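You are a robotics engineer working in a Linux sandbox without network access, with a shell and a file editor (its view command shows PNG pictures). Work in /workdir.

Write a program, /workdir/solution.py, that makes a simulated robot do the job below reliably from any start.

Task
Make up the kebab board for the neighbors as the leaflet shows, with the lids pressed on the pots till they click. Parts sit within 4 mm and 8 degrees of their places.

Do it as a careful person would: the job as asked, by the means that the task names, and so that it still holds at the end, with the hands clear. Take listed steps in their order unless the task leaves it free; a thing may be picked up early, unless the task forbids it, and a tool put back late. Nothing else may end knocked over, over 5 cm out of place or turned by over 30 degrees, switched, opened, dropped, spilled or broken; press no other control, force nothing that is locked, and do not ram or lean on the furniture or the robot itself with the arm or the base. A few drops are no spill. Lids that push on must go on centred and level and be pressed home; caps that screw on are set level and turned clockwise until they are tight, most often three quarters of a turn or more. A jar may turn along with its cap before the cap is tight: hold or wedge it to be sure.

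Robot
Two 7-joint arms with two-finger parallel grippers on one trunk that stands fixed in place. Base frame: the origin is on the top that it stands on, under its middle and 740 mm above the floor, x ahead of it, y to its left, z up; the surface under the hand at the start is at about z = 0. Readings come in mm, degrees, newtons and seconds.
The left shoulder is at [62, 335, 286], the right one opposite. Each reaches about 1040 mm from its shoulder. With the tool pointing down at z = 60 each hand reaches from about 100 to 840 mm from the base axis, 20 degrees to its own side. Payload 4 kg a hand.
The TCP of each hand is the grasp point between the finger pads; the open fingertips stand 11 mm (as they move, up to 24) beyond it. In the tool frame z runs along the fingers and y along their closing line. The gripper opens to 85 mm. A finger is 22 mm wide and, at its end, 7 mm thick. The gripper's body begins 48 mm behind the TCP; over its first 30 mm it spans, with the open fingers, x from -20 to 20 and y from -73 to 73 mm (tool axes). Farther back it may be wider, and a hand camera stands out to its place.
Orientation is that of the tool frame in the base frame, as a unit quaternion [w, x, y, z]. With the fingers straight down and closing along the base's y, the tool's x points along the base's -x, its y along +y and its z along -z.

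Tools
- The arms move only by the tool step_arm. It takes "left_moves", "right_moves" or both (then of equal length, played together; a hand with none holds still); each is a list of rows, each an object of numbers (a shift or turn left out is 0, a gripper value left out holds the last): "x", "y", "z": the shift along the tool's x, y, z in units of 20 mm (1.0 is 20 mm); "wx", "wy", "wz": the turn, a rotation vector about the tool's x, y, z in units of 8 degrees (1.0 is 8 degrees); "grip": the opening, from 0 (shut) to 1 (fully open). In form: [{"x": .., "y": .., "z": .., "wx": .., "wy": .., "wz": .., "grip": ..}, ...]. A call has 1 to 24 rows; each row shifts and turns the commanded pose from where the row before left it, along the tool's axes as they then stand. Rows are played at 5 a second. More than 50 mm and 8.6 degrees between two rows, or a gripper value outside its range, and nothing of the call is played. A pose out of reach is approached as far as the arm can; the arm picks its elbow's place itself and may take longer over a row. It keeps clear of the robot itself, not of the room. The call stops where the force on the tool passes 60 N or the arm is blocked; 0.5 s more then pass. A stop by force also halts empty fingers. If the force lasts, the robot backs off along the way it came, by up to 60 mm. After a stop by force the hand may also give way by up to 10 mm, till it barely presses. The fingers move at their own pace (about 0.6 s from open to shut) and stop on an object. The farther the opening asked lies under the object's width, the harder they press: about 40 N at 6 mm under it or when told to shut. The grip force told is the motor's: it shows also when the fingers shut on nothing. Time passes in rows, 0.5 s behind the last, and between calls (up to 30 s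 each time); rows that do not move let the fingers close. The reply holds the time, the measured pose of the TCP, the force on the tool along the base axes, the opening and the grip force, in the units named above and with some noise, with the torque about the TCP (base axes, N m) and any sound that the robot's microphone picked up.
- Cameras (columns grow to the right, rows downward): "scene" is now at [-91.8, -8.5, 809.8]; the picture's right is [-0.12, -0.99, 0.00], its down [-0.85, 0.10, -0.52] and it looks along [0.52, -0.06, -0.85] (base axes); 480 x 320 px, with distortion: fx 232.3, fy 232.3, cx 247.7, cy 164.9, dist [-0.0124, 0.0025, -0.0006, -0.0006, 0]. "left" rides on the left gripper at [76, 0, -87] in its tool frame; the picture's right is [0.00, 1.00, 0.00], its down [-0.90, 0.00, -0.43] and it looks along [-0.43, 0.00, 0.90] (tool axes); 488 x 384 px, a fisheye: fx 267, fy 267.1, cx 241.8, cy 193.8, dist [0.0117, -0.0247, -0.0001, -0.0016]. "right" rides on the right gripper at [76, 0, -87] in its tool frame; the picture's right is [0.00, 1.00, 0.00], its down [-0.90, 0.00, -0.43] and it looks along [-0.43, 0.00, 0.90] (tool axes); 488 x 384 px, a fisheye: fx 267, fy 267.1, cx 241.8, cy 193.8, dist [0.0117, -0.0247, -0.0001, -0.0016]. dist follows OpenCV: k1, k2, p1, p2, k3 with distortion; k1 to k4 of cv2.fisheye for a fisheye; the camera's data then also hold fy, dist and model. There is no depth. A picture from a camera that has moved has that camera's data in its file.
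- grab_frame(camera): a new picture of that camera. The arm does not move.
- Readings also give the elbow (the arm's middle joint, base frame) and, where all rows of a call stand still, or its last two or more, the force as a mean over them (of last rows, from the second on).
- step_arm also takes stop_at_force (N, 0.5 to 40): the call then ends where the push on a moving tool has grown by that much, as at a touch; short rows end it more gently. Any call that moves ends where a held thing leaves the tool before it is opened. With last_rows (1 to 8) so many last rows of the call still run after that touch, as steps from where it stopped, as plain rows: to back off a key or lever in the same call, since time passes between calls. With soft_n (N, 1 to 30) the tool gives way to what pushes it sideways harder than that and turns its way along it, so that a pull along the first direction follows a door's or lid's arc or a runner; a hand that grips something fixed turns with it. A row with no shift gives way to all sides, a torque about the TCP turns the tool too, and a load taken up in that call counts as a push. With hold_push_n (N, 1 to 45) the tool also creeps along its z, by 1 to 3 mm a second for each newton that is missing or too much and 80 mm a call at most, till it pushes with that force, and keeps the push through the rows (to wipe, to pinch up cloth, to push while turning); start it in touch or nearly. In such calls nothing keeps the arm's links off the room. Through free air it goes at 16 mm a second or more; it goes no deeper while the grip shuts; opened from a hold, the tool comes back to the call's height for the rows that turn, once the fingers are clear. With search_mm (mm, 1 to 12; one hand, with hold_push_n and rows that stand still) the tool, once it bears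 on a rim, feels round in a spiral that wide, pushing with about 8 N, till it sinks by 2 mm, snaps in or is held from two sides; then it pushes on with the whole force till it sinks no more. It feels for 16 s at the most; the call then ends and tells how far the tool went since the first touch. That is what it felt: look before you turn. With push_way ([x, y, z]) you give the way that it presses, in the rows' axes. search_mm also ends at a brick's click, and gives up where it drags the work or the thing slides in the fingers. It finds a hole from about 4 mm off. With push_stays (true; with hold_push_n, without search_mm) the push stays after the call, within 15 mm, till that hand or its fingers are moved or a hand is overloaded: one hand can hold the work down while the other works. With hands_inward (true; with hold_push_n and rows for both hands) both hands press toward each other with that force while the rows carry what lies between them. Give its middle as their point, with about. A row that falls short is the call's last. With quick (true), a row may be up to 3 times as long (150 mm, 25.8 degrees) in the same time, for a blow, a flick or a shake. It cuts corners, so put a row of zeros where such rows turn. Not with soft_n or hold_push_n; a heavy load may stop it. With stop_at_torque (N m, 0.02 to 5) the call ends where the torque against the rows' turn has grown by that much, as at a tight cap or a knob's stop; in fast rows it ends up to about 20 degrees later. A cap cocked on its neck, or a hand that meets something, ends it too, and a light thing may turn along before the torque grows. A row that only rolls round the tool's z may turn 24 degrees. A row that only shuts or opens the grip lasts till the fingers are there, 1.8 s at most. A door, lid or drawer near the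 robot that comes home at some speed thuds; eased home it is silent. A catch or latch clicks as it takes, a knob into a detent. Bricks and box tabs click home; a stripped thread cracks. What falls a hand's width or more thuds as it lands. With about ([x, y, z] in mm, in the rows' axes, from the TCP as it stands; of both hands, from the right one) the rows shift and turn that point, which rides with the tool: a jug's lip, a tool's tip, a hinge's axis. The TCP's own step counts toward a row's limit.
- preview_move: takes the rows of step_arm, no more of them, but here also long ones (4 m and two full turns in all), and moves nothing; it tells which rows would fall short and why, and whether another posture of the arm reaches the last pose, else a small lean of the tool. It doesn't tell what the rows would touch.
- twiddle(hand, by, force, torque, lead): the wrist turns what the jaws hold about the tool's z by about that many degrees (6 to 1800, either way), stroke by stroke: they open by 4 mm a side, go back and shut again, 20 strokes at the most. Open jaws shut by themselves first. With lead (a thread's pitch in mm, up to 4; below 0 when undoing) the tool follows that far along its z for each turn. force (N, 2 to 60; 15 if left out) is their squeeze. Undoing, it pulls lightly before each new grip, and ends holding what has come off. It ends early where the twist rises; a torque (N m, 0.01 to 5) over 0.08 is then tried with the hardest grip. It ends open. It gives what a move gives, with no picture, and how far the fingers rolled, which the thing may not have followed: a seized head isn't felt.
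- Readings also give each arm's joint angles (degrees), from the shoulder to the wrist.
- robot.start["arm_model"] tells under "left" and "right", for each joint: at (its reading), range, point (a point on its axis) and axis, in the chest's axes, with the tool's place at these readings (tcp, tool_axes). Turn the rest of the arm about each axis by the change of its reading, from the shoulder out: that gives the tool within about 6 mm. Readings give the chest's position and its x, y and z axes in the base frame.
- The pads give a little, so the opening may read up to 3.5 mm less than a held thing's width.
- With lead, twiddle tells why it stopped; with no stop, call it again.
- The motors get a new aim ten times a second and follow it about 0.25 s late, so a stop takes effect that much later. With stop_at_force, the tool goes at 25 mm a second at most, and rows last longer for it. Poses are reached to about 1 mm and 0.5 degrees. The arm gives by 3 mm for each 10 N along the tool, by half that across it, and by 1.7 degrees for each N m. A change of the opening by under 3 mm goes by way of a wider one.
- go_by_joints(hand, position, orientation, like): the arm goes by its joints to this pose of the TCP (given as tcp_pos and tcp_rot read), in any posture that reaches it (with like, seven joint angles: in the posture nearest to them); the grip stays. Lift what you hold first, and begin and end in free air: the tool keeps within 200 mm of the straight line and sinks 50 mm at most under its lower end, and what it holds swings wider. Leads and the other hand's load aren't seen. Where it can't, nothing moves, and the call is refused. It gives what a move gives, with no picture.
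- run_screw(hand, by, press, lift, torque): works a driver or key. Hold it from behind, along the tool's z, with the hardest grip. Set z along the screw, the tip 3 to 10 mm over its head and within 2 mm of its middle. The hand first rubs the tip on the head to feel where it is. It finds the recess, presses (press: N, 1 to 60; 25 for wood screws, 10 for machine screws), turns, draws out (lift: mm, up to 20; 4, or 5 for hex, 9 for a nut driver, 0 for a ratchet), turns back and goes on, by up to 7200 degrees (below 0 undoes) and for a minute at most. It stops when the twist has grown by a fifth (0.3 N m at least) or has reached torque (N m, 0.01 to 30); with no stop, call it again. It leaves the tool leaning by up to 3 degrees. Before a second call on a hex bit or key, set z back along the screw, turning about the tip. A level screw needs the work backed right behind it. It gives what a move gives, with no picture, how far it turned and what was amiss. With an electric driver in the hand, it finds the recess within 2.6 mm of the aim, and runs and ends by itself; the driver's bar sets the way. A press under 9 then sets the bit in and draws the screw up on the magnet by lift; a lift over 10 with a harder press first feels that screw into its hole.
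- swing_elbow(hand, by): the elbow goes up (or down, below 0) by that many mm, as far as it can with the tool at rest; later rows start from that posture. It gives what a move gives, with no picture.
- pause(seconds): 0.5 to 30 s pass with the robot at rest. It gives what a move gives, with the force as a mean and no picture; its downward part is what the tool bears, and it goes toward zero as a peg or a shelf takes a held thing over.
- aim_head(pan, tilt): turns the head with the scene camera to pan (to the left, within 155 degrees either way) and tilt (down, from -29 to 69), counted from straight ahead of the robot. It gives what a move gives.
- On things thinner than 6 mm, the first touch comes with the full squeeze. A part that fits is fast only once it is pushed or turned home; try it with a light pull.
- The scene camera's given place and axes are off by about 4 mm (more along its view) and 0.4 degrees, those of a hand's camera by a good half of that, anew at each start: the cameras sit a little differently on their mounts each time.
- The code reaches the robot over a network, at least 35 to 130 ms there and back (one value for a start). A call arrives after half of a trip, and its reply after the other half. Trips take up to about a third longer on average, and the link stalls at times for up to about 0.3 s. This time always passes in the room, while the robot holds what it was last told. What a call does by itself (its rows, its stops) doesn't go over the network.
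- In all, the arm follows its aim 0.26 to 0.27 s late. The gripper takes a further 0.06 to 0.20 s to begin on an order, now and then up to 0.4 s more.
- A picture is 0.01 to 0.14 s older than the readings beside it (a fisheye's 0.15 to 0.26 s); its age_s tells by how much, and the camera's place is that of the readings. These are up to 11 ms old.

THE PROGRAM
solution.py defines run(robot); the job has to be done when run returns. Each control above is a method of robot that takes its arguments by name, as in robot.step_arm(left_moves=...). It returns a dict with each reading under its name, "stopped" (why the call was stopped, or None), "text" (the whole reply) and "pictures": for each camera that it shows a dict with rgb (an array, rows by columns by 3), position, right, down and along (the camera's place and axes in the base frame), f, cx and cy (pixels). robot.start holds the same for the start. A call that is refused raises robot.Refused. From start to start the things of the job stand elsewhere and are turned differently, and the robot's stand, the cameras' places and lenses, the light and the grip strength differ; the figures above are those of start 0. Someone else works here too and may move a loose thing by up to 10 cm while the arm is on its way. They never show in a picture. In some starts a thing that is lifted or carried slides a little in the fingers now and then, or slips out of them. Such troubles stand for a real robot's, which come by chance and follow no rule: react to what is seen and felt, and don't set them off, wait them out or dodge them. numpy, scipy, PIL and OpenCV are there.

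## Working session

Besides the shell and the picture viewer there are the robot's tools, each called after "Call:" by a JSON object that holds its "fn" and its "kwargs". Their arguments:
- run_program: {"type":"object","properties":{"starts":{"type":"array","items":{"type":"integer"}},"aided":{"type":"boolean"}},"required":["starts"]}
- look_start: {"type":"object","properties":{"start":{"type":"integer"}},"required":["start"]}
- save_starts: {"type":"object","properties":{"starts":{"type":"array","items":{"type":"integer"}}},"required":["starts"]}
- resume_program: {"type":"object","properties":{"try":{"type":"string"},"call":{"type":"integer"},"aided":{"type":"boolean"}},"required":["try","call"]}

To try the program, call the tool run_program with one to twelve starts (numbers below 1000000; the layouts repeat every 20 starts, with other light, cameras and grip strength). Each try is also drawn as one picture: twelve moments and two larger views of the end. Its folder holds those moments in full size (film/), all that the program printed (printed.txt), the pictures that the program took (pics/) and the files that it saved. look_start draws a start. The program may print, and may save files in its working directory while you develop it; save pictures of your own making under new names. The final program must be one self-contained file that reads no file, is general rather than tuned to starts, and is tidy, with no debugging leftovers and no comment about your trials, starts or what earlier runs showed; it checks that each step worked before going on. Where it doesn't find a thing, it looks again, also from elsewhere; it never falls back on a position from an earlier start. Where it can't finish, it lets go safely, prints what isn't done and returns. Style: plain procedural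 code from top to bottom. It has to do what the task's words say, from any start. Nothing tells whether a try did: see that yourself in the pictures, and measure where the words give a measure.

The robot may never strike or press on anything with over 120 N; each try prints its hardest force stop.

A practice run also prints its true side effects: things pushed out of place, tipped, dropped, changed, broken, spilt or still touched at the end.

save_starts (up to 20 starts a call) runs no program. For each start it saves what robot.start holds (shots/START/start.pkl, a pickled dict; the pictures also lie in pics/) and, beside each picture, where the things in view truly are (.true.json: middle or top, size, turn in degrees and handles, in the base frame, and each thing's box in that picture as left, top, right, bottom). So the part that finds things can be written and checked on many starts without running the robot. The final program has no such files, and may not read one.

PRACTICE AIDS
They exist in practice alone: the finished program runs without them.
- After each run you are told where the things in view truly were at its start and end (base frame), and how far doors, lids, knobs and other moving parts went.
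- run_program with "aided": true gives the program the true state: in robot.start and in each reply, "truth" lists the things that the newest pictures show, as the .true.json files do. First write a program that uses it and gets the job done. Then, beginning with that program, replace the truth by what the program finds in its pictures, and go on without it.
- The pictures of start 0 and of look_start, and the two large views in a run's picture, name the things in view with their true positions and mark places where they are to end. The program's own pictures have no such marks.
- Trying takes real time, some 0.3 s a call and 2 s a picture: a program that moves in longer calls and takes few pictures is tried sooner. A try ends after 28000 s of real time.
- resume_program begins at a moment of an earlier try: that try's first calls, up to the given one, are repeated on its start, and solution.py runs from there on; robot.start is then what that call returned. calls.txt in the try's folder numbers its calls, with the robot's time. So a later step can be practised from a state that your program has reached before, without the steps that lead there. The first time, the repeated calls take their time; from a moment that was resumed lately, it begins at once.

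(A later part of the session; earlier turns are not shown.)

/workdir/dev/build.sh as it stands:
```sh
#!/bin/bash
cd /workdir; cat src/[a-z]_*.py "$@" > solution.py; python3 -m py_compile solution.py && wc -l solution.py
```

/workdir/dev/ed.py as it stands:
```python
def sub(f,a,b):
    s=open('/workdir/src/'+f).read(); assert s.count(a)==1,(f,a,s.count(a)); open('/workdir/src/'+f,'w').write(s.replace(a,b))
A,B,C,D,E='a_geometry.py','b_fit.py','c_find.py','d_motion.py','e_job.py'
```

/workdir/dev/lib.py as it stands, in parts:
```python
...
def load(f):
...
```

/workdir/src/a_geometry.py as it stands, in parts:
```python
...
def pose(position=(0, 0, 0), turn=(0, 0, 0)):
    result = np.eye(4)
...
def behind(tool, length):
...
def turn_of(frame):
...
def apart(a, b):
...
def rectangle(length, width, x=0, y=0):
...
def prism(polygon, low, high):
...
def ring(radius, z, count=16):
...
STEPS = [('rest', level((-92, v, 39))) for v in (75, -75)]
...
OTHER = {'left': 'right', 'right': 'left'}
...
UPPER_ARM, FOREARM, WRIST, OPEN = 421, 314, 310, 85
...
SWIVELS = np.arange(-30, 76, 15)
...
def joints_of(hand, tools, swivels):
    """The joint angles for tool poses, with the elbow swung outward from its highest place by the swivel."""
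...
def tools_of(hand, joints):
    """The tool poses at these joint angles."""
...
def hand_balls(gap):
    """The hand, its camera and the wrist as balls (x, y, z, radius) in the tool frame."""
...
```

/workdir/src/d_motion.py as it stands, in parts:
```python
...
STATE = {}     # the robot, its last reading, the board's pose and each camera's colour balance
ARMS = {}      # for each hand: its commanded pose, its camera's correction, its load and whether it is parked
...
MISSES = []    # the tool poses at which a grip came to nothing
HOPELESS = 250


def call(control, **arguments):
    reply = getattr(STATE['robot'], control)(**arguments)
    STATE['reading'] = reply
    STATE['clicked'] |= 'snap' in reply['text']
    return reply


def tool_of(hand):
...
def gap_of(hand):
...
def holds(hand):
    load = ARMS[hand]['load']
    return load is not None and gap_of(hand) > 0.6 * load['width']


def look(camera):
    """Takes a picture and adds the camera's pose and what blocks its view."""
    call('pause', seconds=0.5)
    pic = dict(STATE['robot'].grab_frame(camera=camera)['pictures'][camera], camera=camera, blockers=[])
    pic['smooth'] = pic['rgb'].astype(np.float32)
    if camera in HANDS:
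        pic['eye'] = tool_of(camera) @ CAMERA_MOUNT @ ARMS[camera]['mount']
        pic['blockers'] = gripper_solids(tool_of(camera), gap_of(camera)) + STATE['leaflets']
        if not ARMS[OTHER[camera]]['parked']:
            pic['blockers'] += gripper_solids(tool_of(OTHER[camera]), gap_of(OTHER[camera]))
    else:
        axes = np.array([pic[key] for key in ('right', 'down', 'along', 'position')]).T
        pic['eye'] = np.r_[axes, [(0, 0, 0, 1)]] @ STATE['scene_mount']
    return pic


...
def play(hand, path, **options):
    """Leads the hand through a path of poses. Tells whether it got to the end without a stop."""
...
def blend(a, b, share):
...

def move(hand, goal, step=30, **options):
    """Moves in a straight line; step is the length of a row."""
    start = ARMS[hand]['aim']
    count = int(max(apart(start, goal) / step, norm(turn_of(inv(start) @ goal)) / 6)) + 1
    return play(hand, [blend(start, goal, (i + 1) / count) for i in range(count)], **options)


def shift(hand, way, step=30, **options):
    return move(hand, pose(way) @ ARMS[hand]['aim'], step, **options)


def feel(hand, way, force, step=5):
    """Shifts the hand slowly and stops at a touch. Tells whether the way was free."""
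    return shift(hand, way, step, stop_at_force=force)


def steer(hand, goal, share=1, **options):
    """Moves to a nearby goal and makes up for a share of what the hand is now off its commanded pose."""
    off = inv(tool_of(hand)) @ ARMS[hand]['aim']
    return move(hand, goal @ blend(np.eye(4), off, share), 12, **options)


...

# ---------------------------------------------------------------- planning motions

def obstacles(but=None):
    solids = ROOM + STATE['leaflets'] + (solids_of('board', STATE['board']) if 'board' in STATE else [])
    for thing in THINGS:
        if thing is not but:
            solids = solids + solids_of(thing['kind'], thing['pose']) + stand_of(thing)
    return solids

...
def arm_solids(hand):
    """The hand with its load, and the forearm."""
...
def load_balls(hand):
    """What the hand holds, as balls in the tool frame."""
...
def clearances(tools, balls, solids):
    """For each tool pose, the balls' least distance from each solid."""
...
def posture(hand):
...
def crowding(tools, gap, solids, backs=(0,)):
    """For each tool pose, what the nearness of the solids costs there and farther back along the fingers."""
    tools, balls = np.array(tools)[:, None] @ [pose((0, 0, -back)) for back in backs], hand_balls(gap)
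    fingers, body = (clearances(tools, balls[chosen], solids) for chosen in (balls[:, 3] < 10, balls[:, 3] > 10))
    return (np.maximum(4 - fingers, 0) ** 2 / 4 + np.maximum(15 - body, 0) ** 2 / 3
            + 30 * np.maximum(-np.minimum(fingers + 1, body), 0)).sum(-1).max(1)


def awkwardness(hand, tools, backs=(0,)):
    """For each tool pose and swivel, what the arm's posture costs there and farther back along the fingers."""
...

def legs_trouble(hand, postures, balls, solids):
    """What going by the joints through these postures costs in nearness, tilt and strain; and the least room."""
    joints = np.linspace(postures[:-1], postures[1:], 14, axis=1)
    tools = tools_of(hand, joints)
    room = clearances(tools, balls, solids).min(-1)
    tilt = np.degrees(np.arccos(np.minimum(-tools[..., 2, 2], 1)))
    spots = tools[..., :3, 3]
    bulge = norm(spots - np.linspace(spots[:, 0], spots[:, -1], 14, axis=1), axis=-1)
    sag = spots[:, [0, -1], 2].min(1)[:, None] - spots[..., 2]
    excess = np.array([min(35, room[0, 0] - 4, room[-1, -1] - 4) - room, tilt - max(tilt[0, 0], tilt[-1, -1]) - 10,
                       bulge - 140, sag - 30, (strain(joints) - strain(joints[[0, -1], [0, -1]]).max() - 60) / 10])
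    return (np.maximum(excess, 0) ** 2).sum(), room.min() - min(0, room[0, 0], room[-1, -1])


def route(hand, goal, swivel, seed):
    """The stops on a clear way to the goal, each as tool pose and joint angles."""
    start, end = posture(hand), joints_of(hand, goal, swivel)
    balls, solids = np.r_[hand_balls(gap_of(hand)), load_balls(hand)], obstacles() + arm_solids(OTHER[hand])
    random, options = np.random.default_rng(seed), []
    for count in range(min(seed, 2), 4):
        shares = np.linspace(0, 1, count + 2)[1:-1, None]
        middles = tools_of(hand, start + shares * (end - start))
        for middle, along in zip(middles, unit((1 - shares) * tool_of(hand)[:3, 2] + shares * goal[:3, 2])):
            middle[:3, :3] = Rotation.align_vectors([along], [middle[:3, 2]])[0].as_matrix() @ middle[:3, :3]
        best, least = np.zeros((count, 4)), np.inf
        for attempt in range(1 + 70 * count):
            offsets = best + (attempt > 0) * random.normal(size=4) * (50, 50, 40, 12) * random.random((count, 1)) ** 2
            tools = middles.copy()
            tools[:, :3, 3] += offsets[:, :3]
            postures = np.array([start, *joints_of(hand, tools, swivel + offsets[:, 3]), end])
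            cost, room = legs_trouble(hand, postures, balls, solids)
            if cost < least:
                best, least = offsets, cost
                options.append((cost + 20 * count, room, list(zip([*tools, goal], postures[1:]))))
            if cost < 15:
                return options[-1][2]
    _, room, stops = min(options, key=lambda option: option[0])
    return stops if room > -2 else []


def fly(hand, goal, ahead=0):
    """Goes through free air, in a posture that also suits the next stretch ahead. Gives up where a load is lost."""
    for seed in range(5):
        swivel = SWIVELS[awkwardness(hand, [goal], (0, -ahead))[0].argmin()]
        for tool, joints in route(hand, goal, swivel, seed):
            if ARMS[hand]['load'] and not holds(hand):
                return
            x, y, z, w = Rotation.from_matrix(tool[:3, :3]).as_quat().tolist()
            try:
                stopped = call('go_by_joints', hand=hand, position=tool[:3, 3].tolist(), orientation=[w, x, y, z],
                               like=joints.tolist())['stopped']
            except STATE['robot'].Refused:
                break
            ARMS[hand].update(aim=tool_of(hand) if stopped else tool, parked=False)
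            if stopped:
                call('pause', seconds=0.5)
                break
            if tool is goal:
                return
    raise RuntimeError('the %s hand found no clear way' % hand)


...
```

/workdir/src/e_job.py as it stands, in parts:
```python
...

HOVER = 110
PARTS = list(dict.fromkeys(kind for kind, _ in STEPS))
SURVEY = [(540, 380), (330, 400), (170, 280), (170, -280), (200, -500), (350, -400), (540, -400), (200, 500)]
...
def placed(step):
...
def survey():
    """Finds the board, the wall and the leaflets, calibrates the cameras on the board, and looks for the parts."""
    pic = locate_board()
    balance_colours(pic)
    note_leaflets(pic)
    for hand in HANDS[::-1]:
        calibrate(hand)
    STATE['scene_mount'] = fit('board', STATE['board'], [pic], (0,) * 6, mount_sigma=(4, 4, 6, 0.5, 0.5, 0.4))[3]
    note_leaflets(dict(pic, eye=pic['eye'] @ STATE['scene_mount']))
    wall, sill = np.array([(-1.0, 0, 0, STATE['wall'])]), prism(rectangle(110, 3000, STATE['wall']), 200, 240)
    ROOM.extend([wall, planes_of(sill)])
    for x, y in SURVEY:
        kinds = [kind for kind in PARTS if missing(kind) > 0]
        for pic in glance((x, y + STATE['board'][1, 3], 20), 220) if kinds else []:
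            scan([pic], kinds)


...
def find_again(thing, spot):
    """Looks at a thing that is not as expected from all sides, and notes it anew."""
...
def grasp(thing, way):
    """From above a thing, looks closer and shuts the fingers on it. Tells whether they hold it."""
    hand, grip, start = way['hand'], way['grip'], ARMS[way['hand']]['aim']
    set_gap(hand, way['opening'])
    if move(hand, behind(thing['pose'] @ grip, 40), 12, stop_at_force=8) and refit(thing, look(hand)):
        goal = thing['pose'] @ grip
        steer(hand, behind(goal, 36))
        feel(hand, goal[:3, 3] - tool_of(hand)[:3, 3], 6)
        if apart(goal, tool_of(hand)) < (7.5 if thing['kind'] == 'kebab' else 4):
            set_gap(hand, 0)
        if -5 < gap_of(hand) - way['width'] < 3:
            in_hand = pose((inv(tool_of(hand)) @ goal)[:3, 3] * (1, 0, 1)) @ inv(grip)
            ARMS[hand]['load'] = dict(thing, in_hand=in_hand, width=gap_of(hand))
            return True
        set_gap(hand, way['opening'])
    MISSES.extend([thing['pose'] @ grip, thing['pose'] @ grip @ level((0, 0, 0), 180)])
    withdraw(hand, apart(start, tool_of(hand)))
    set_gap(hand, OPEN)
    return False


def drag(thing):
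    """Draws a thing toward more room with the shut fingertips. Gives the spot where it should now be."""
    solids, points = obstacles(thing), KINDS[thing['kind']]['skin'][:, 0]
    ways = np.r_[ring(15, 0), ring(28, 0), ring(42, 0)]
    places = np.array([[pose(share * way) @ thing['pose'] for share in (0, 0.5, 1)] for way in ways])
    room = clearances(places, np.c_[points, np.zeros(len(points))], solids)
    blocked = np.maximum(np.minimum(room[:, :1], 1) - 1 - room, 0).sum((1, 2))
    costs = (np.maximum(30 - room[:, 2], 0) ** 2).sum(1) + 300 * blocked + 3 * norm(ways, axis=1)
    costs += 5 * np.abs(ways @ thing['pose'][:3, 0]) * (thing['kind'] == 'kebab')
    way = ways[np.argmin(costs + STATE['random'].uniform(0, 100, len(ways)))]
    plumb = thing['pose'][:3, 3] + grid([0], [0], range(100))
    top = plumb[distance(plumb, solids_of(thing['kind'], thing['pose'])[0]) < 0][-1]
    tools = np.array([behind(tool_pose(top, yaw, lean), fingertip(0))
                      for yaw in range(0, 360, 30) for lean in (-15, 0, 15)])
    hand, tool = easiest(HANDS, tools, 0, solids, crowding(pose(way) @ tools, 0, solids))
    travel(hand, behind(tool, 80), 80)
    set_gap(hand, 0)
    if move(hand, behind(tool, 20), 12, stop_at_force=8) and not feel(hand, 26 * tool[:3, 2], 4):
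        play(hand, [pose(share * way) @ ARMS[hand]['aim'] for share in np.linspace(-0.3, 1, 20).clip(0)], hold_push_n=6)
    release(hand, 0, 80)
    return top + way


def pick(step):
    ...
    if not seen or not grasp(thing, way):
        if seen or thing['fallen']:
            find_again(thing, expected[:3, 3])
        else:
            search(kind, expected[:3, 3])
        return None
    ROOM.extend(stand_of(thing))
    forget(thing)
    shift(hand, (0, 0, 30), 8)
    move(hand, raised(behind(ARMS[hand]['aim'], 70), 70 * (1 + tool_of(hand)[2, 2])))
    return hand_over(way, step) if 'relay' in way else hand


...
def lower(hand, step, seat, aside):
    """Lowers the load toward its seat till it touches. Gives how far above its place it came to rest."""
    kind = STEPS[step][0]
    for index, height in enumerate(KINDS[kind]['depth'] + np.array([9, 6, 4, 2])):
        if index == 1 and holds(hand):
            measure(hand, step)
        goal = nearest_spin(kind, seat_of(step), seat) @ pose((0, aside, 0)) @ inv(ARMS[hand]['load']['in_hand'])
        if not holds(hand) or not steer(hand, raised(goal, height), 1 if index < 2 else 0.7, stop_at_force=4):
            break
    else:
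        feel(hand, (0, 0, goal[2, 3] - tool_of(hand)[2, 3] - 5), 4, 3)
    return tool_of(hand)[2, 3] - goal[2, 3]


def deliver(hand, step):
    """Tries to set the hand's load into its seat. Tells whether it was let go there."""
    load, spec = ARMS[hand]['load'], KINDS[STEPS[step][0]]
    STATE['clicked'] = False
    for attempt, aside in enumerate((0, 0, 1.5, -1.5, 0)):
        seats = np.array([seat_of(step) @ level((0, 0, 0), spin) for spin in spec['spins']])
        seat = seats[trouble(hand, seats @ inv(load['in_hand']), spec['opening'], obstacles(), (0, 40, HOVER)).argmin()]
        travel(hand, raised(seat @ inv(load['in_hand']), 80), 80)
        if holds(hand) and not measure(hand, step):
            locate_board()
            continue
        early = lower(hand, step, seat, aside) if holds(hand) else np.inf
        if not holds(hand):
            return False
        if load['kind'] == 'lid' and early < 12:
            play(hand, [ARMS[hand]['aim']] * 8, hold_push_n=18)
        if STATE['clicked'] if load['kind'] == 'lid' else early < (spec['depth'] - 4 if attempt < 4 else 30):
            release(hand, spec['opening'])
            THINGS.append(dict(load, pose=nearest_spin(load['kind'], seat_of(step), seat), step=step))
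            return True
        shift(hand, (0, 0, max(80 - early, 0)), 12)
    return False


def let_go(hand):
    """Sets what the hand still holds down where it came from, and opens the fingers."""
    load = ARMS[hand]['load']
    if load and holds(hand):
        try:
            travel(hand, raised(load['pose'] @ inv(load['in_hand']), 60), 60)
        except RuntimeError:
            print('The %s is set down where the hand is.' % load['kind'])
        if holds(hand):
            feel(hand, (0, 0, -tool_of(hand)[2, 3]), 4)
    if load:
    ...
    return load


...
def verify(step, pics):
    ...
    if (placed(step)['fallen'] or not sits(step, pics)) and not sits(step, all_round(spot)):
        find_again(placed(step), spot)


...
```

```bash
cd /workdir; cp -r src dev/src_v5; cat > /tmp/e.py <<'EOF'
exec(open('/workdir/dev/ed.py').read())
sub(D,'''def look(camera):''','''def lost(hand):
    return ARMS[hand]['load'] is not None and not holds(hand)


def look(camera):''')
sub(D,'''def move(hand, goal, step=30, **options):
    """Moves in a straight line; step is the length of a row."""
    start = ARMS[hand]['aim']
    count = int(max(apart(start, goal) / step, norm(turn_of(inv(start) @ goal)) / 6)) + 1
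    return play(hand, [blend(start, goal, (i + 1) / count) for i in range(count)], **options)


def shift(hand, way, step=30, **options):
    return move(hand, pose(way) @ ARMS[hand]['aim'], step, **options)


def feel(hand, way, force, step=5):
    """Shifts the hand slowly and stops at a touch. Tells whether the way was free."""
    return shift(hand, way, step, stop_at_force=force)


def steer(hand, goal, share=1, **options):
    """Moves to a nearby goal and makes up for a share of what the hand is now off its commanded pose."""
    off = inv(tool_of(hand)) @ ARMS[hand]['aim']
    return move(hand, goal @ blend(np.eye(4), off, share), 12, **options)
''','''def move(hand, goal, force=15, step=12):
    """Moves in a straight line, in rows of this length, and stops at a touch. Tells whether the way was free."""
    start = ARMS[hand]['aim']
    count = int(max(apart(start, goal) / step, norm(turn_of(inv(start) @ goal)) / 6) + 0.999)
    return play(hand, [blend(start, goal, (i + 1) / count) for i in range(count)], stop_at_force=force)


def shift(hand, way, force=15, step=5):
    return move(hand, pose(way) @ ARMS[hand]['aim'], force, step)


def steer(hand, goal, share=1, force=15):
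    """Moves to a nearby goal and makes up for a share of what the hand is now off its commanded pose."""
    off = inv(tool_of(hand)) @ ARMS[hand]['aim']
    return move(hand, goal @ blend(np.eye(4), off, share), force)
''')
sub(D,'''    tools, balls = np.array(tools)[:, None] @ [pose((0, 0, -back)) for back in backs], hand_balls(gap)
    fingers, body = (clearances(tools, balls[chosen], solids) for chosen in (balls[:, 3] < 10, balls[:, 3] > 10))
    return (np.maximum(4 - fingers, 0) ** 2 / 4 + np.maximum(15 - body, 0) ** 2 / 3
            + 30 * np.maximum(-np.minimum(fingers + 1, body), 0)).sum(-1).max(1)
''','''    costs = []
    for back in backs:
        balls = hand_balls(OPEN if back == HOVER else gap)
        fingers, body = (clearances(behind(np.array(tools), back), balls[chosen], solids)
                         for chosen in (balls[:, 3] < 10, balls[:, 3] > 10))
        costs.append(np.maximum(4 - fingers, 0) ** 2 / 4 + np.maximum(15 - body, 0) ** 2 / 3
                     + 30 * np.maximum(-np.minimum(fingers + 1, body), 0))
    return np.sum(costs, -1).max(0)
''')
sub(D,'''# ---------------------------------------------------------------- planning motions

''','''# ---------------------------------------------------------------- planning motions

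HOPELESS = 250    # the cost of a pose that is not worth trying
HOVER = 110       # how far behind a grip the hand arrives and leaves, with its fingers open
ROOMY = 25        # the room that a hand needs around it to move at speed


''')
sub(D,'''HOPELESS = 250


def call''','''

def call''')
sub(D,'''def legs_trouble(hand, postures, balls, solids):
    """What going by the joints through these postures costs in nearness, tilt and strain; and the least room."""
    joints = np.linspace(postures[:-1], postures[1:], 14, axis=1)
    tools = tools_of(hand, joints)
    room = clearances(tools, balls, solids).min(-1)
    tilt = np.degrees(np.arccos(np.minimum(-tools[..., 2, 2], 1)))
    spots = tools[..., :3, 3]
    bulge = norm(spots - np.linspace(spots[:, 0], spots[:, -1], 14, axis=1), axis=-1)
''','''def surroundings(hand):
    """The balls of the hand and its load, and the solids that they keep off."""
    return np.r_[hand_balls(gap_of(hand)), load_balls(hand)], obstacles() + arm_solids(OTHER[hand])


def roomier(hand, tool):
    """This pose, or one nearby if there is too little room here for a flight to begin or end."""
    balls, solids = surroundings(hand)
    here = clearances(tool, balls, solids).min()
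    if here >= ROOMY:
        return tool
    ways = np.concatenate([ring(reach, rise, 12) for reach in (0, 15, 30, 50) for rise in (0, 15, 30, 50)])
    tools = np.array([[pose(share * way) @ tool for share in (0.3, 0.6, 1)] for way in ways])
    room = clearances(tools, balls, solids).min(-1)
    costs = 20 * np.maximum(ROOMY - room[:, -1], 0) + 40 * np.maximum(min(here, 10) - room.min(1), 0)
    return tools[np.argmin(costs + norm(ways, axis=1) + awkwardness(hand, tools[:, -1]).min(1)), -1]


def legs_trouble(hand, postures, balls, solids):
    """What going by the joints through these postures costs in nearness, tilt and strain; and the least room."""
    joints = np.linspace(postures[:-1], postures[1:], 22, axis=1)
    tools = tools_of(hand, joints)
    spots = tools[..., :3, 3]
    spots[0] += np.linspace(tool_of(hand)[:3, 3] - spots[0, 0], 0, 22)
    room = clearances(tools, balls, solids).min(-1)
    tilt = np.degrees(np.arccos(np.minimum(-tools[..., 2, 2], 1)))
    bulge = norm(spots - np.linspace(spots[:, 0], spots[:, -1], 22, axis=1), axis=-1)
''')
sub(D,'''    return (np.maximum(excess, 0) ** 2).sum(), room.min() - min(0, room[0, 0], room[-1, -1])''',
      '''    return (np.maximum(excess, 0) ** 2).sum() / 1.5, room.min() - min(0, room[0, 0], room[-1, -1])''')
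sub(D,'''    """The stops on a clear way to the goal, each as tool pose and joint angles."""
    start, end = posture(hand), joints_of(hand, goal, swivel)
    balls, solids = np.r_[hand_balls(gap_of(hand)), load_balls(hand)], obstacles() + arm_solids(OTHER[hand])
''','''    """The stops on a clear way to the goal, each as tool pose and joint angles. Later seeds put up with less room."""
    start, end = posture(hand), joints_of(hand, goal, swivel)
    balls, solids = surroundings(hand)
''')
sub(D,'''    return stops if room > -2 else []''','''    return stops if room > 12 - 3 * seed else []''')
sub(D,'''    for seed in range(5):
        swivel = SWIVELS[awkwardness(hand, [goal], (0, -ahead))[0].argmin()]
        for tool, joints in route(hand, goal, swivel, seed):
            if ARMS[hand]['load'] and not holds(hand):
                return
''','''    end = roomier(hand, goal)
    for seed in range(5):
        move(hand, roomier(hand, ARMS[hand]['aim']), 8, 4)
        swivel = SWIVELS[awkwardness(hand, [goal], (0, -ahead))[0].argmin()]
        for tool, joints in route(hand, end, swivel, seed):
            if lost(hand):
                return
''')
sub(D,'''            if tool is goal:
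                return
''','''            if tool is end and (move(hand, goal, 8, 4) or lost(hand)):
                return
''')
sub(E,'''HOVER = 110
''','')
sub(E,'''prism(rectangle(110, 3000, STATE['wall']), 200, 240)''','''prism(rectangle(120, 3000, STATE['wall']), 200, 250)''')
sub(E,'''move(hand, behind(thing['pose'] @ grip, 40), 12, stop_at_force=8)''','''move(hand, behind(thing['pose'] @ grip, 40), 8)''')
sub(E,'''feel(hand, goal[:3, 3] - tool_of(hand)[:3, 3], 6)''','''shift(hand, goal[:3, 3] - tool_of(hand)[:3, 3], 6)''')
sub(E,'''move(hand, behind(tool, 20), 12, stop_at_force=8) and not feel(hand, 26 * tool[:3, 2], 4)''','''move(hand, behind(tool, 20), 8) and not shift(hand, 26 * tool[:3, 2], 4)''')
sub(E,'''    shift(hand, (0, 0, 30), 8)
''','''    shift(hand, (0, 0, 30), 25)
''')
sub(E,'''@ pose((0, aside, 0)) @''','''@ pose((*aside, 0)) @''')
sub(E,'''1 if index < 2 else 0.7, stop_at_force=4)''','''1 if index < 2 else 0.7, 4)''')
sub(E,'''feel(hand, (0, 0, goal[2, 3] - tool_of(hand)[2, 3] - 5), 4, 3)''','''shift(hand, (0, 0, goal[2, 3] - tool_of(hand)[2, 3] - 5), 4, 3)''')
sub(E,'''    for attempt, aside in enumerate((0, 0, 1.5, -1.5, 0)):''','''    for attempt, aside in enumerate([(0, 0), (0, 0), (1.3, 0), (-1.3, 0), (0, 1.3), (0, -1.3), (0, 0)]):''')
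sub(E,'''if attempt < 4 else 30)''','''if attempt < 6 else 30)''')
sub(E,'''shift(hand, (0, 0, max(80 - early, 0)), 12)''','''shift(hand, (0, 0, max(80 - early, 0)), 25)''')
sub(E,'''feel(hand, (0, 0, -tool_of(hand)[2, 3]), 4)''','''shift(hand, (0, 0, -tool_of(hand)[2, 3]), 4)''')
sub(E,'''    load = ARMS[hand]['load']
    if load and holds(hand):
        try:''','''    load = ARMS[hand]['load']
    if lost(hand):
        print('The %s slipped out of the fingers.' % load['kind'])
    elif load:
        try:''')
sub(E,'''        find_again(placed(step), spot)''','''        print('The %s is not in its place.' % STEPS[step][0])
        find_again(placed(step), spot)''')
EOF
python3 /tmp/e.py; grep -n "feel\|stop_at_force" src/*.py; sed -i "s/^wrap('feel'.*/wrap('move',None,lambda r,h,g,*a:r or 'lower' in stack() or say('  TOUCH',stack()[3:],'left',(g-tool_of(h))[:3,3],'F',STATE['reading'][h+'_ft_force']))\nwrap('roomier',None,lambda r,h,t:r is t or say('  roomier',h,t[:3,3],(r-t)[:3,3],*['%.0f'%clearances(x,*surroundings(h)).min() for x in(t,r)]))/" dev/log.py; dev/build.sh dev/rec.py dev/log.py; awk 'length>120' src/*.py; sed -n '/^def fly/,/^def travel/p' src/d_motion.py
```

```text
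src/d_motion.py:88:    return play(hand, [blend(start, goal, (i + 1) / count) for i in range(count)], stop_at_force=force)
1805 solution.py
def fly(hand, goal, ahead=0):
    """Goes through free air, in a posture that also suits the next stretch ahead. Gives up where a load is lost."""
    end = roomier(hand, goal)
    for seed in range(5):
        move(hand, roomier(hand, ARMS[hand]['aim']), 8, 4)
        swivel = SWIVELS[awkwardness(hand, [goal], (0, -ahead))[0].argmin()]
        for tool, joints in route(hand, end, swivel, seed):
            if lost(hand):
                return
            x, y, z, w = Rotation.from_matrix(tool[:3, :3]).as_quat().tolist()
            try:
                stopped = call('go_by_joints', hand=hand, position=tool[:3, 3].tolist(), orientation=[w, x, y, z],
                               like=joints.tolist())['stopped']
            except STATE['robot'].Refused:
                break
            ARMS[hand].update(aim=tool_of(hand) if stopped else tool, parked=False)
            if stopped:
                call('pause', seconds=0.5)
                break
            if tool is end and (move(hand, goal, 8, 4) or lost(hand)):
                return
    raise RuntimeError('the %s hand found no clear way' % hand)


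def travel(hand, goal, ahead=0):
```

```bash
cd /workdir; cat > /tmp/e.py <<'EOF'
exec(open('/workdir/dev/ed.py').read())
sub(D,'''            if tool is end and (move(hand, goal, 8, 4) or lost(hand)):
                return
''','''            if tool is end:
                if move(hand, goal, 8, 4) or lost(hand):
                    return
                raise RuntimeError('something is in the way of the %s hand' % hand)
''')
EOF
python3 /tmp/e.py; dev/build.sh dev/rec.py dev/log.py
```

```text
1807 solution.py
```

Call:
{"fn": "run_program", "kwargs": {"starts": [61,49,54,67,48,62], "aided": true}}

```text
start 61: the program ran to its end; ended at 1117 s after 572 calls; force stops 0; side effects: none; picture: runs/027_start61/film.png
truly, at the start (base frame, mm): serving board middle [293.0, -230.0, 14.0], turned -91.0 degrees; skewer rest middle [492.0, 179.0, 31.0], turned -82.0 degrees; skewer rest middle [532.0, 184.0, 31.0], turned -82.0 degrees; lamb kebab middle [326.0, 207.0, 17.0], turned -4.0 degrees; lamb kebab middle [276.0, 288.0, 13.0], turned 14.0 degrees; lamb kebab middle [295.0, 86.0, 17.0], turned 7.0 degrees; lamb kebab middle [644.0, 157.0, 13.0], turned -104.0 degrees; rice pot middle [275.0, -623.0, 21.0], turned -90.0 degrees; toasted pita middle [451.0, -476.0, 47.0], turned -90.0 degrees; tzatziki pot middle [102.0, -650.0, 21.0], turned -59.0 degrees; toasted pita middle [450.0, -576.0, 47.0], turned -90.0 degrees; harissa pot middle [374.0, -574.0, 21.0], turned 93.0 degrees; toasted pita middle [450.0, -676.0, 47.0], turned -90.0 degrees; pot lid middle [602.0, -653.0, 5.0], turned 101.0 degrees; pot lid middle [309.0, -737.0, 5.0], turned 41.0 degrees; pot lid middle [644.0, -526.0, 5.0], turned 46.0 degrees
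truly, at the end (base frame, mm): serving board middle [293.0, -230.0, 14.0], turned -91.0 degrees; skewer rest middle [370.0, -139.0, 39.0], turned -91.0 degrees; skewer rest middle [221.0, -137.0, 39.0], turned 89.0 degrees; lamb kebab middle [296.0, -213.0, 56.0], turned -1.0 degrees; lamb kebab middle [296.0, -113.0, 56.0], turned -1.0 degrees; lamb kebab middle [295.0, -163.0, 56.0], turned -1.0 degrees; lamb kebab middle [297.0, -63.0, 56.0], turned -1.0 degrees; rice pot middle [221.0, -287.0, 40.0], turned 29.0 degrees; toasted pita middle [290.0, -382.0, 47.0], turned -91.0 degrees; tzatziki pot middle [291.0, -288.0, 40.0], turned -27.0 degrees; toasted pita middle [362.0, -384.0, 47.0], turned -91.0 degrees; harissa pot middle [364.0, -291.0, 40.0], turned 144.0 degrees; toasted pita middle [218.0, -380.0, 47.0], turned 89.0 degrees; pot lid middle [291.0, -288.0, 59.0], turned -120.0 degrees; pot lid middle [221.0, -287.0, 59.0], turned -20.0 degrees; pot lid middle [364.0, -291.0, 59.0], turned 164.0 degrees
The harissa slipped out of the fingers.
The lid slipped out of the fingers.
The kebab board is made up.

start 49: the program ran to its end; ended at 1182 s after 599 calls; force stops 0; side effects: none; picture: runs/027_start49/film.png
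truly, at the start (base frame, mm): serving board middle [345.0, -10.0, 14.0], turned -87.0 degrees; skewer rest middle [569.0, 343.0, 31.0], turned -97.0 degrees; skewer rest middle [609.0, 338.0, 31.0], turned -97.0 degrees; lamb kebab middle [335.0, 412.0, 17.0], turned -2.0 degrees; lamb kebab middle [335.0, 359.0, 17.0], turned -1.0 degrees; lamb kebab middle [273.0, 291.0, 17.0], turned 178.0 degrees; lamb kebab middle [387.0, 486.0, 13.0], turned 168.0 degrees; rice pot middle [302.0, -489.0, 21.0], turned -88.0 degrees; toasted pita middle [496.0, -324.0, 47.0], turned -88.0 degrees; tzatziki pot middle [388.0, -410.0, 21.0], turned 47.0 degrees; toasted pita middle [500.0, -424.0, 47.0], turned -88.0 degrees; harissa pot middle [358.0, -306.0, 21.0], turned 127.0 degrees; toasted pita middle [504.0, -524.0, 47.0], turned -88.0 degrees; pot lid middle [140.0, -234.0, 5.0], turned 108.0 degrees; pot lid middle [225.0, -404.0, 5.0], turned 169.0 degrees; pot lid middle [627.0, -400.0, 5.0], turned 131.0 degrees
truly, at the end (base frame, mm): serving board middle [345.0, -10.0, 14.0], turned -87.0 degrees; skewer rest middle [416.0, 85.0, 39.0], turned -88.0 degrees; skewer rest middle [267.0, 78.0, 39.0], turned -87.0 degrees; lamb kebab middle [341.0, 107.0, 56.0], turned 3.0 degrees; lamb kebab middle [343.0, 57.0, 56.0], turned 3.0 degrees; lamb kebab middle [338.0, 156.0, 56.0], turned 3.0 degrees; lamb kebab middle [344.0, 7.0, 56.0], turned 3.0 degrees; rice pot middle [277.0, -73.0, 40.0], turned 97.0 degrees; toasted pita middle [425.0, -159.0, 47.0], turned -88.0 degrees; tzatziki pot middle [349.0, -69.0, 40.0], turned 82.0 degrees; toasted pita middle [280.0, -166.0, 47.0], turned -87.0 degrees; harissa pot middle [420.0, -67.0, 40.0], turned 119.0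 degrees; toasted pita middle [353.0, -162.0, 47.0], turned -87.0 degrees; pot lid middle [349.0, -69.0, 59.0], turned 129.0 degrees; pot lid middle [420.0, -67.0, 59.0], turned 136.0 degrees; pot lid middle [277.0, -73.0, 59.0], turned 176.0 degrees
The rest slipped out of the fingers.
The lid slipped out of the fingers.
The kebab board is made up.

start 54: the program ran to its end; ended at 1081 s after 553 calls; force stops 0; side effects: none; picture: runs/027_start54/film.png
truly, at the start (base frame, mm): serving board middle [274.0, 35.0, 14.0], turned -87.0 degrees; skewer rest middle [471.0, 420.0, 31.0], turned -99.0 degrees; skewer rest middle [511.0, 414.0, 31.0], turned -99.0 degrees; lamb kebab middle [213.0, 501.0, 17.0], turned 9.0 degrees; lamb kebab middle [247.0, 431.0, 17.0], turned 3.0 degrees; lamb kebab middle [251.0, 378.0, 17.0], turned 5.0 degrees; lamb kebab middle [255.0, 326.0, 17.0], turned 6.0 degrees; rice pot middle [321.0, -488.0, 21.0], turned 24.0 degrees; toasted pita middle [429.0, -260.0, 47.0], turned -85.0 degrees; tzatziki pot middle [625.0, -380.0, 21.0], turned 101.0 degrees; toasted pita middle [438.0, -359.0, 47.0], turned -85.0 degrees; harissa pot middle [322.0, -225.0, 21.0], turned 65.0 degrees; toasted pita middle [446.0, -459.0, 47.0], turned -85.0 degrees; pot lid middle [196.0, -374.0, 5.0], turned 180.0 degrees; pot lid middle [293.0, -319.0, 5.0], turned -115.0 degrees; pot lid middle [65.0, -162.0, 5.0], turned 89.0 degrees
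truly, at the end (base frame, mm): serving board middle [274.0, 35.0, 14.0], turned -87.0 degrees; skewer rest middle [344.0, 131.0, 39.0], turned -87.0 degrees; skewer rest middle [194.0, 123.0, 39.0], turned -87.0 degrees; lamb kebab middle [265.0, 202.0, 56.0], turned 3.0 degrees; lamb kebab middle [268.0, 152.0, 56.0], turned 3.0 degrees; lamb kebab middle [274.0, 52.0, 56.0], turned 3.0 degrees; lamb kebab middle [271.0, 102.0, 56.0], turned 3.0 degrees; rice pot middle [205.0, -29.0, 40.0], turned -121.0 degrees; toasted pita middle [355.0, -113.0, 47.0], turned -87.0 degrees; tzatziki pot middle [279.0, -25.0, 40.0], turned 82.0 degrees; toasted pita middle [283.0, -117.0, 47.0], turned -87.0 degrees; harissa pot middle [349.0, -21.0, 40.0], turned 66.0 degrees; toasted pita middle [210.0, -121.0, 47.0], turned -86.0 degrees; pot lid middle [279.0, -25.0, 59.0], turned 112.0 degrees; pot lid middle [205.0, -29.0, 59.0], turned -118.0 degrees; pot lid middle [349.0, -21.0, 59.0], turned 150.0 degrees
The kebab board is made up.

start 67: the program ran to its end; ended at 988 s after 515 calls; force stops 0; side effects: none; picture: runs/027_start67/film.png
truly, at the start (base frame, mm): serving board middle [292.0, -122.0, 14.0], turned -85.0 degrees; skewer rest middle [534.0, 259.0, 31.0], turned -95.0 degrees; skewer rest middle [573.0, 255.0, 31.0], turned -95.0 degrees; lamb kebab middle [302.0, 386.0, 13.0], turned 5.0 degrees; lamb kebab middle [360.0, 273.0, 17.0], turned -10.0 degrees; lamb kebab middle [338.0, 198.0, 17.0], turned 1.0 degrees; lamb kebab middle [338.0, 145.0, 17.0], turned 2.0 degrees; rice pot middle [78.0, -493.0, 21.0], turned 164.0 degrees; toasted pita middle [494.0, -405.0, 47.0], turned -95.0 degrees; tzatziki pot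 middle [375.0, -396.0, 21.0], turned 49.0 degrees; toasted pita middle [486.0, -504.0, 47.0], turned -95.0 degrees; harissa pot middle [214.0, -406.0, 21.0], turned -74.0 degrees; toasted pita middle [478.0, -604.0, 47.0], turned -95.0 degrees; pot lid middle [314.0, -571.0, 5.0], turned 87.0 degrees; pot lid middle [189.0, -630.0, 5.0], turned -166.0 degrees; pot lid middle [683.0, -492.0, 5.0], turned -71.0 degrees
truly, at the end (base frame, mm): serving board middle [292.0, -122.0, 14.0], turned -85.0 degrees; skewer rest middle [210.0, -36.0, 39.0], turned -85.0 degrees; skewer rest middle [359.0, -23.0, 39.0], turned -85.0 degrees; lamb kebab middle [278.0, 45.0, 56.0], turned 5.0 degrees; lamb kebab middle [283.0, -5.0, 56.0], turned 5.0 degrees; lamb kebab middle [287.0, -55.0, 56.0], turned 5.0 degrees; lamb kebab middle [291.0, -104.0, 56.0], turned 5.0 degrees; rice pot middle [224.0, -187.0, 40.0], turned -112.0 degrees; toasted pita middle [306.0, -274.0, 47.0], turned -85.0 degrees; tzatziki pot middle [297.0, -182.0, 40.0], turned 53.0 degrees; toasted pita middle [234.0, -280.0, 47.0], turned -85.0 degrees; harissa pot middle [369.0, -175.0, 40.0], turned -59.0 degrees; toasted pita middle [377.0, -268.0, 47.0], turned -85.0 degrees; pot lid middle [224.0, -187.0, 59.0], turned 141.0 degrees; pot lid middle [297.0, -182.0, 59.0], turned -13.0 degrees; pot lid middle [369.0, -175.0, 59.0], turned -95.0 degrees
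The kebab board is made up.

start 48: the program ran to its end; ended at 1048 s after 540 calls; force stops 0; side effects: none; picture: runs/027_start48/film.png
truly, at the start (base frame, mm): serving board middle [316.0, 97.0, 14.0], turned -90.0 degrees; skewer rest middle [531.0, 426.0, 31.0], turned -87.0 degrees; skewer rest middle [570.0, 428.0, 31.0], turned -87.0 degrees; lamb kebab middle [284.0, 556.0, 17.0], turned -5.0 degrees; lamb kebab middle [281.0, 504.0, 17.0], turned -4.0 degrees; lamb kebab middle [279.0, 451.0, 17.0], turned -2.0 degrees; lamb kebab middle [276.0, 398.0, 17.0], turned -1.0 degrees; rice pot middle [202.0, -184.0, 21.0], turned 45.0 degrees; toasted pita middle [458.0, -211.0, 47.0], turned -86.0 degrees; tzatziki pot middle [369.0, -379.0, 21.0], turned -63.0 degrees; toasted pita middle [464.0, -310.0, 47.0], turned -86.0 degrees; harissa pot middle [292.0, -183.0, 21.0], turned 42.0 degrees; toasted pita middle [471.0, -410.0, 47.0], turned -86.0 degrees; pot lid middle [187.0, -362.0, 5.0], turned 134.0 degrees; pot lid middle [349.0, -276.0, 5.0], turned 11.0 degrees; pot lid middle [598.0, -279.0, 5.0], turned -9.0 degrees
truly, at the end (base frame, mm): serving board middle [316.0, 97.0, 14.0], turned -90.0 degrees; skewer rest middle [241.0, 190.0, 39.0], turned 90.0 degrees; skewer rest middle [391.0, 189.0, 39.0], turned -90.0 degrees; lamb kebab middle [317.0, 114.0, 56.0], turned 0.0 degrees; lamb kebab middle [317.0, 164.0, 56.0], turned 0.0 degrees; lamb kebab middle [316.0, 214.0, 56.0], turned 0.0 degrees; lamb kebab middle [317.0, 264.0, 56.0], turned 0.0 degrees; rice pot middle [245.0, 38.0, 40.0], turned -6.0 degrees; toasted pita middle [387.0, -55.0, 47.0], turned -90.0 degrees; tzatziki pot middle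 [316.0, 37.0, 40.0], turned 20.0 degrees; toasted pita middle [243.0, -55.0, 47.0], turned -90.0 degrees; harissa pot middle [387.0, 37.0, 40.0], turned 36.0 degrees; toasted pita middle [316.0, -55.0, 47.0], turned -90.0 degrees; pot lid middle [387.0, 37.0, 59.0], turned 88.0 degrees; pot lid middle [245.0, 38.0, 59.0], turned 101.0 degrees; pot lid middle [316.0, 37.0, 59.0], turned 60.0 degrees
The kebab board is made up.

start 62: the program ran to its end; ended at 1142 s after 577 calls; force stops 0; side effects: none; picture: runs/027_start62/film.png
truly, at the start (base frame, mm): serving board middle [307.0, 180.0, 14.0], turned -90.0 degrees; skewer rest middle [441.0, 550.0, 31.0], turned -98.0 degrees; skewer rest middle [480.0, 545.0, 31.0], turned -98.0 degrees; lamb kebab middle [235.0, 599.0, 17.0], turned 0.0 degrees; lamb kebab middle [621.0, 512.0, 13.0], turned -88.0 degrees; lamb kebab middle [199.0, 519.0, 17.0], turned -172.0 degrees; lamb kebab middle [240.0, 440.0, 17.0], turned 4.0 degrees; rice pot middle [124.0, -25.0, 21.0], turned 43.0 degrees; toasted pita middle [486.0, -109.0, 47.0], turned -92.0 degrees; tzatziki pot middle [189.0, -132.0, 21.0], turned -98.0 degrees; toasted pita middle [482.0, -209.0, 47.0], turned -92.0 degrees; harissa pot middle [366.0, -262.0, 21.0], turned 133.0 degrees; toasted pita middle [479.0, -309.0, 47.0], turned -92.0 degrees; pot lid middle [650.0, -107.0, 5.0], turned -6.0 degrees; pot lid middle [207.0, -237.0, 5.0], turned 143.0 degrees; pot lid middle [345.0, -121.0, 5.0], turned -75.0 degrees
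truly, at the end (base frame, mm): serving board middle [307.0, 180.0, 14.0], turned -90.0 degrees; skewer rest middle [383.0, 271.0, 39.0], turned -90.0 degrees; skewer rest middle [233.0, 272.0, 39.0], turned -90.0 degrees; lamb kebab middle [307.0, 197.0, 56.0], turned 0.0 degrees; lamb kebab middle [308.0, 297.0, 56.0], turned 0.0 degrees; lamb kebab middle [308.0, 347.0, 56.0], turned 0.0 degrees; lamb kebab middle [308.0, 247.0, 56.0], turned 0.0 degrees; rice pot middle [236.0, 121.0, 40.0], turned 37.0 degrees; toasted pita middle [234.0, 29.0, 47.0], turned 90.0 degrees; tzatziki pot middle [306.0, 120.0, 40.0], turned -45.0 degrees; toasted pita middle [379.0, 27.0, 47.0], turned -90.0 degrees; harissa pot middle [379.0, 119.0, 40.0], turned 121.0 degrees; toasted pita middle [305.0, 27.0, 47.0], turned -90.0 degrees; pot lid middle [379.0, 119.0, 59.0], turned -1.0 degrees; pot lid middle [236.0, 121.0, 59.0], turned 99.0 degrees; pot lid middle [306.0, 120.0, 59.0], turned -41.0 degrees
The kebab board is made up.
```

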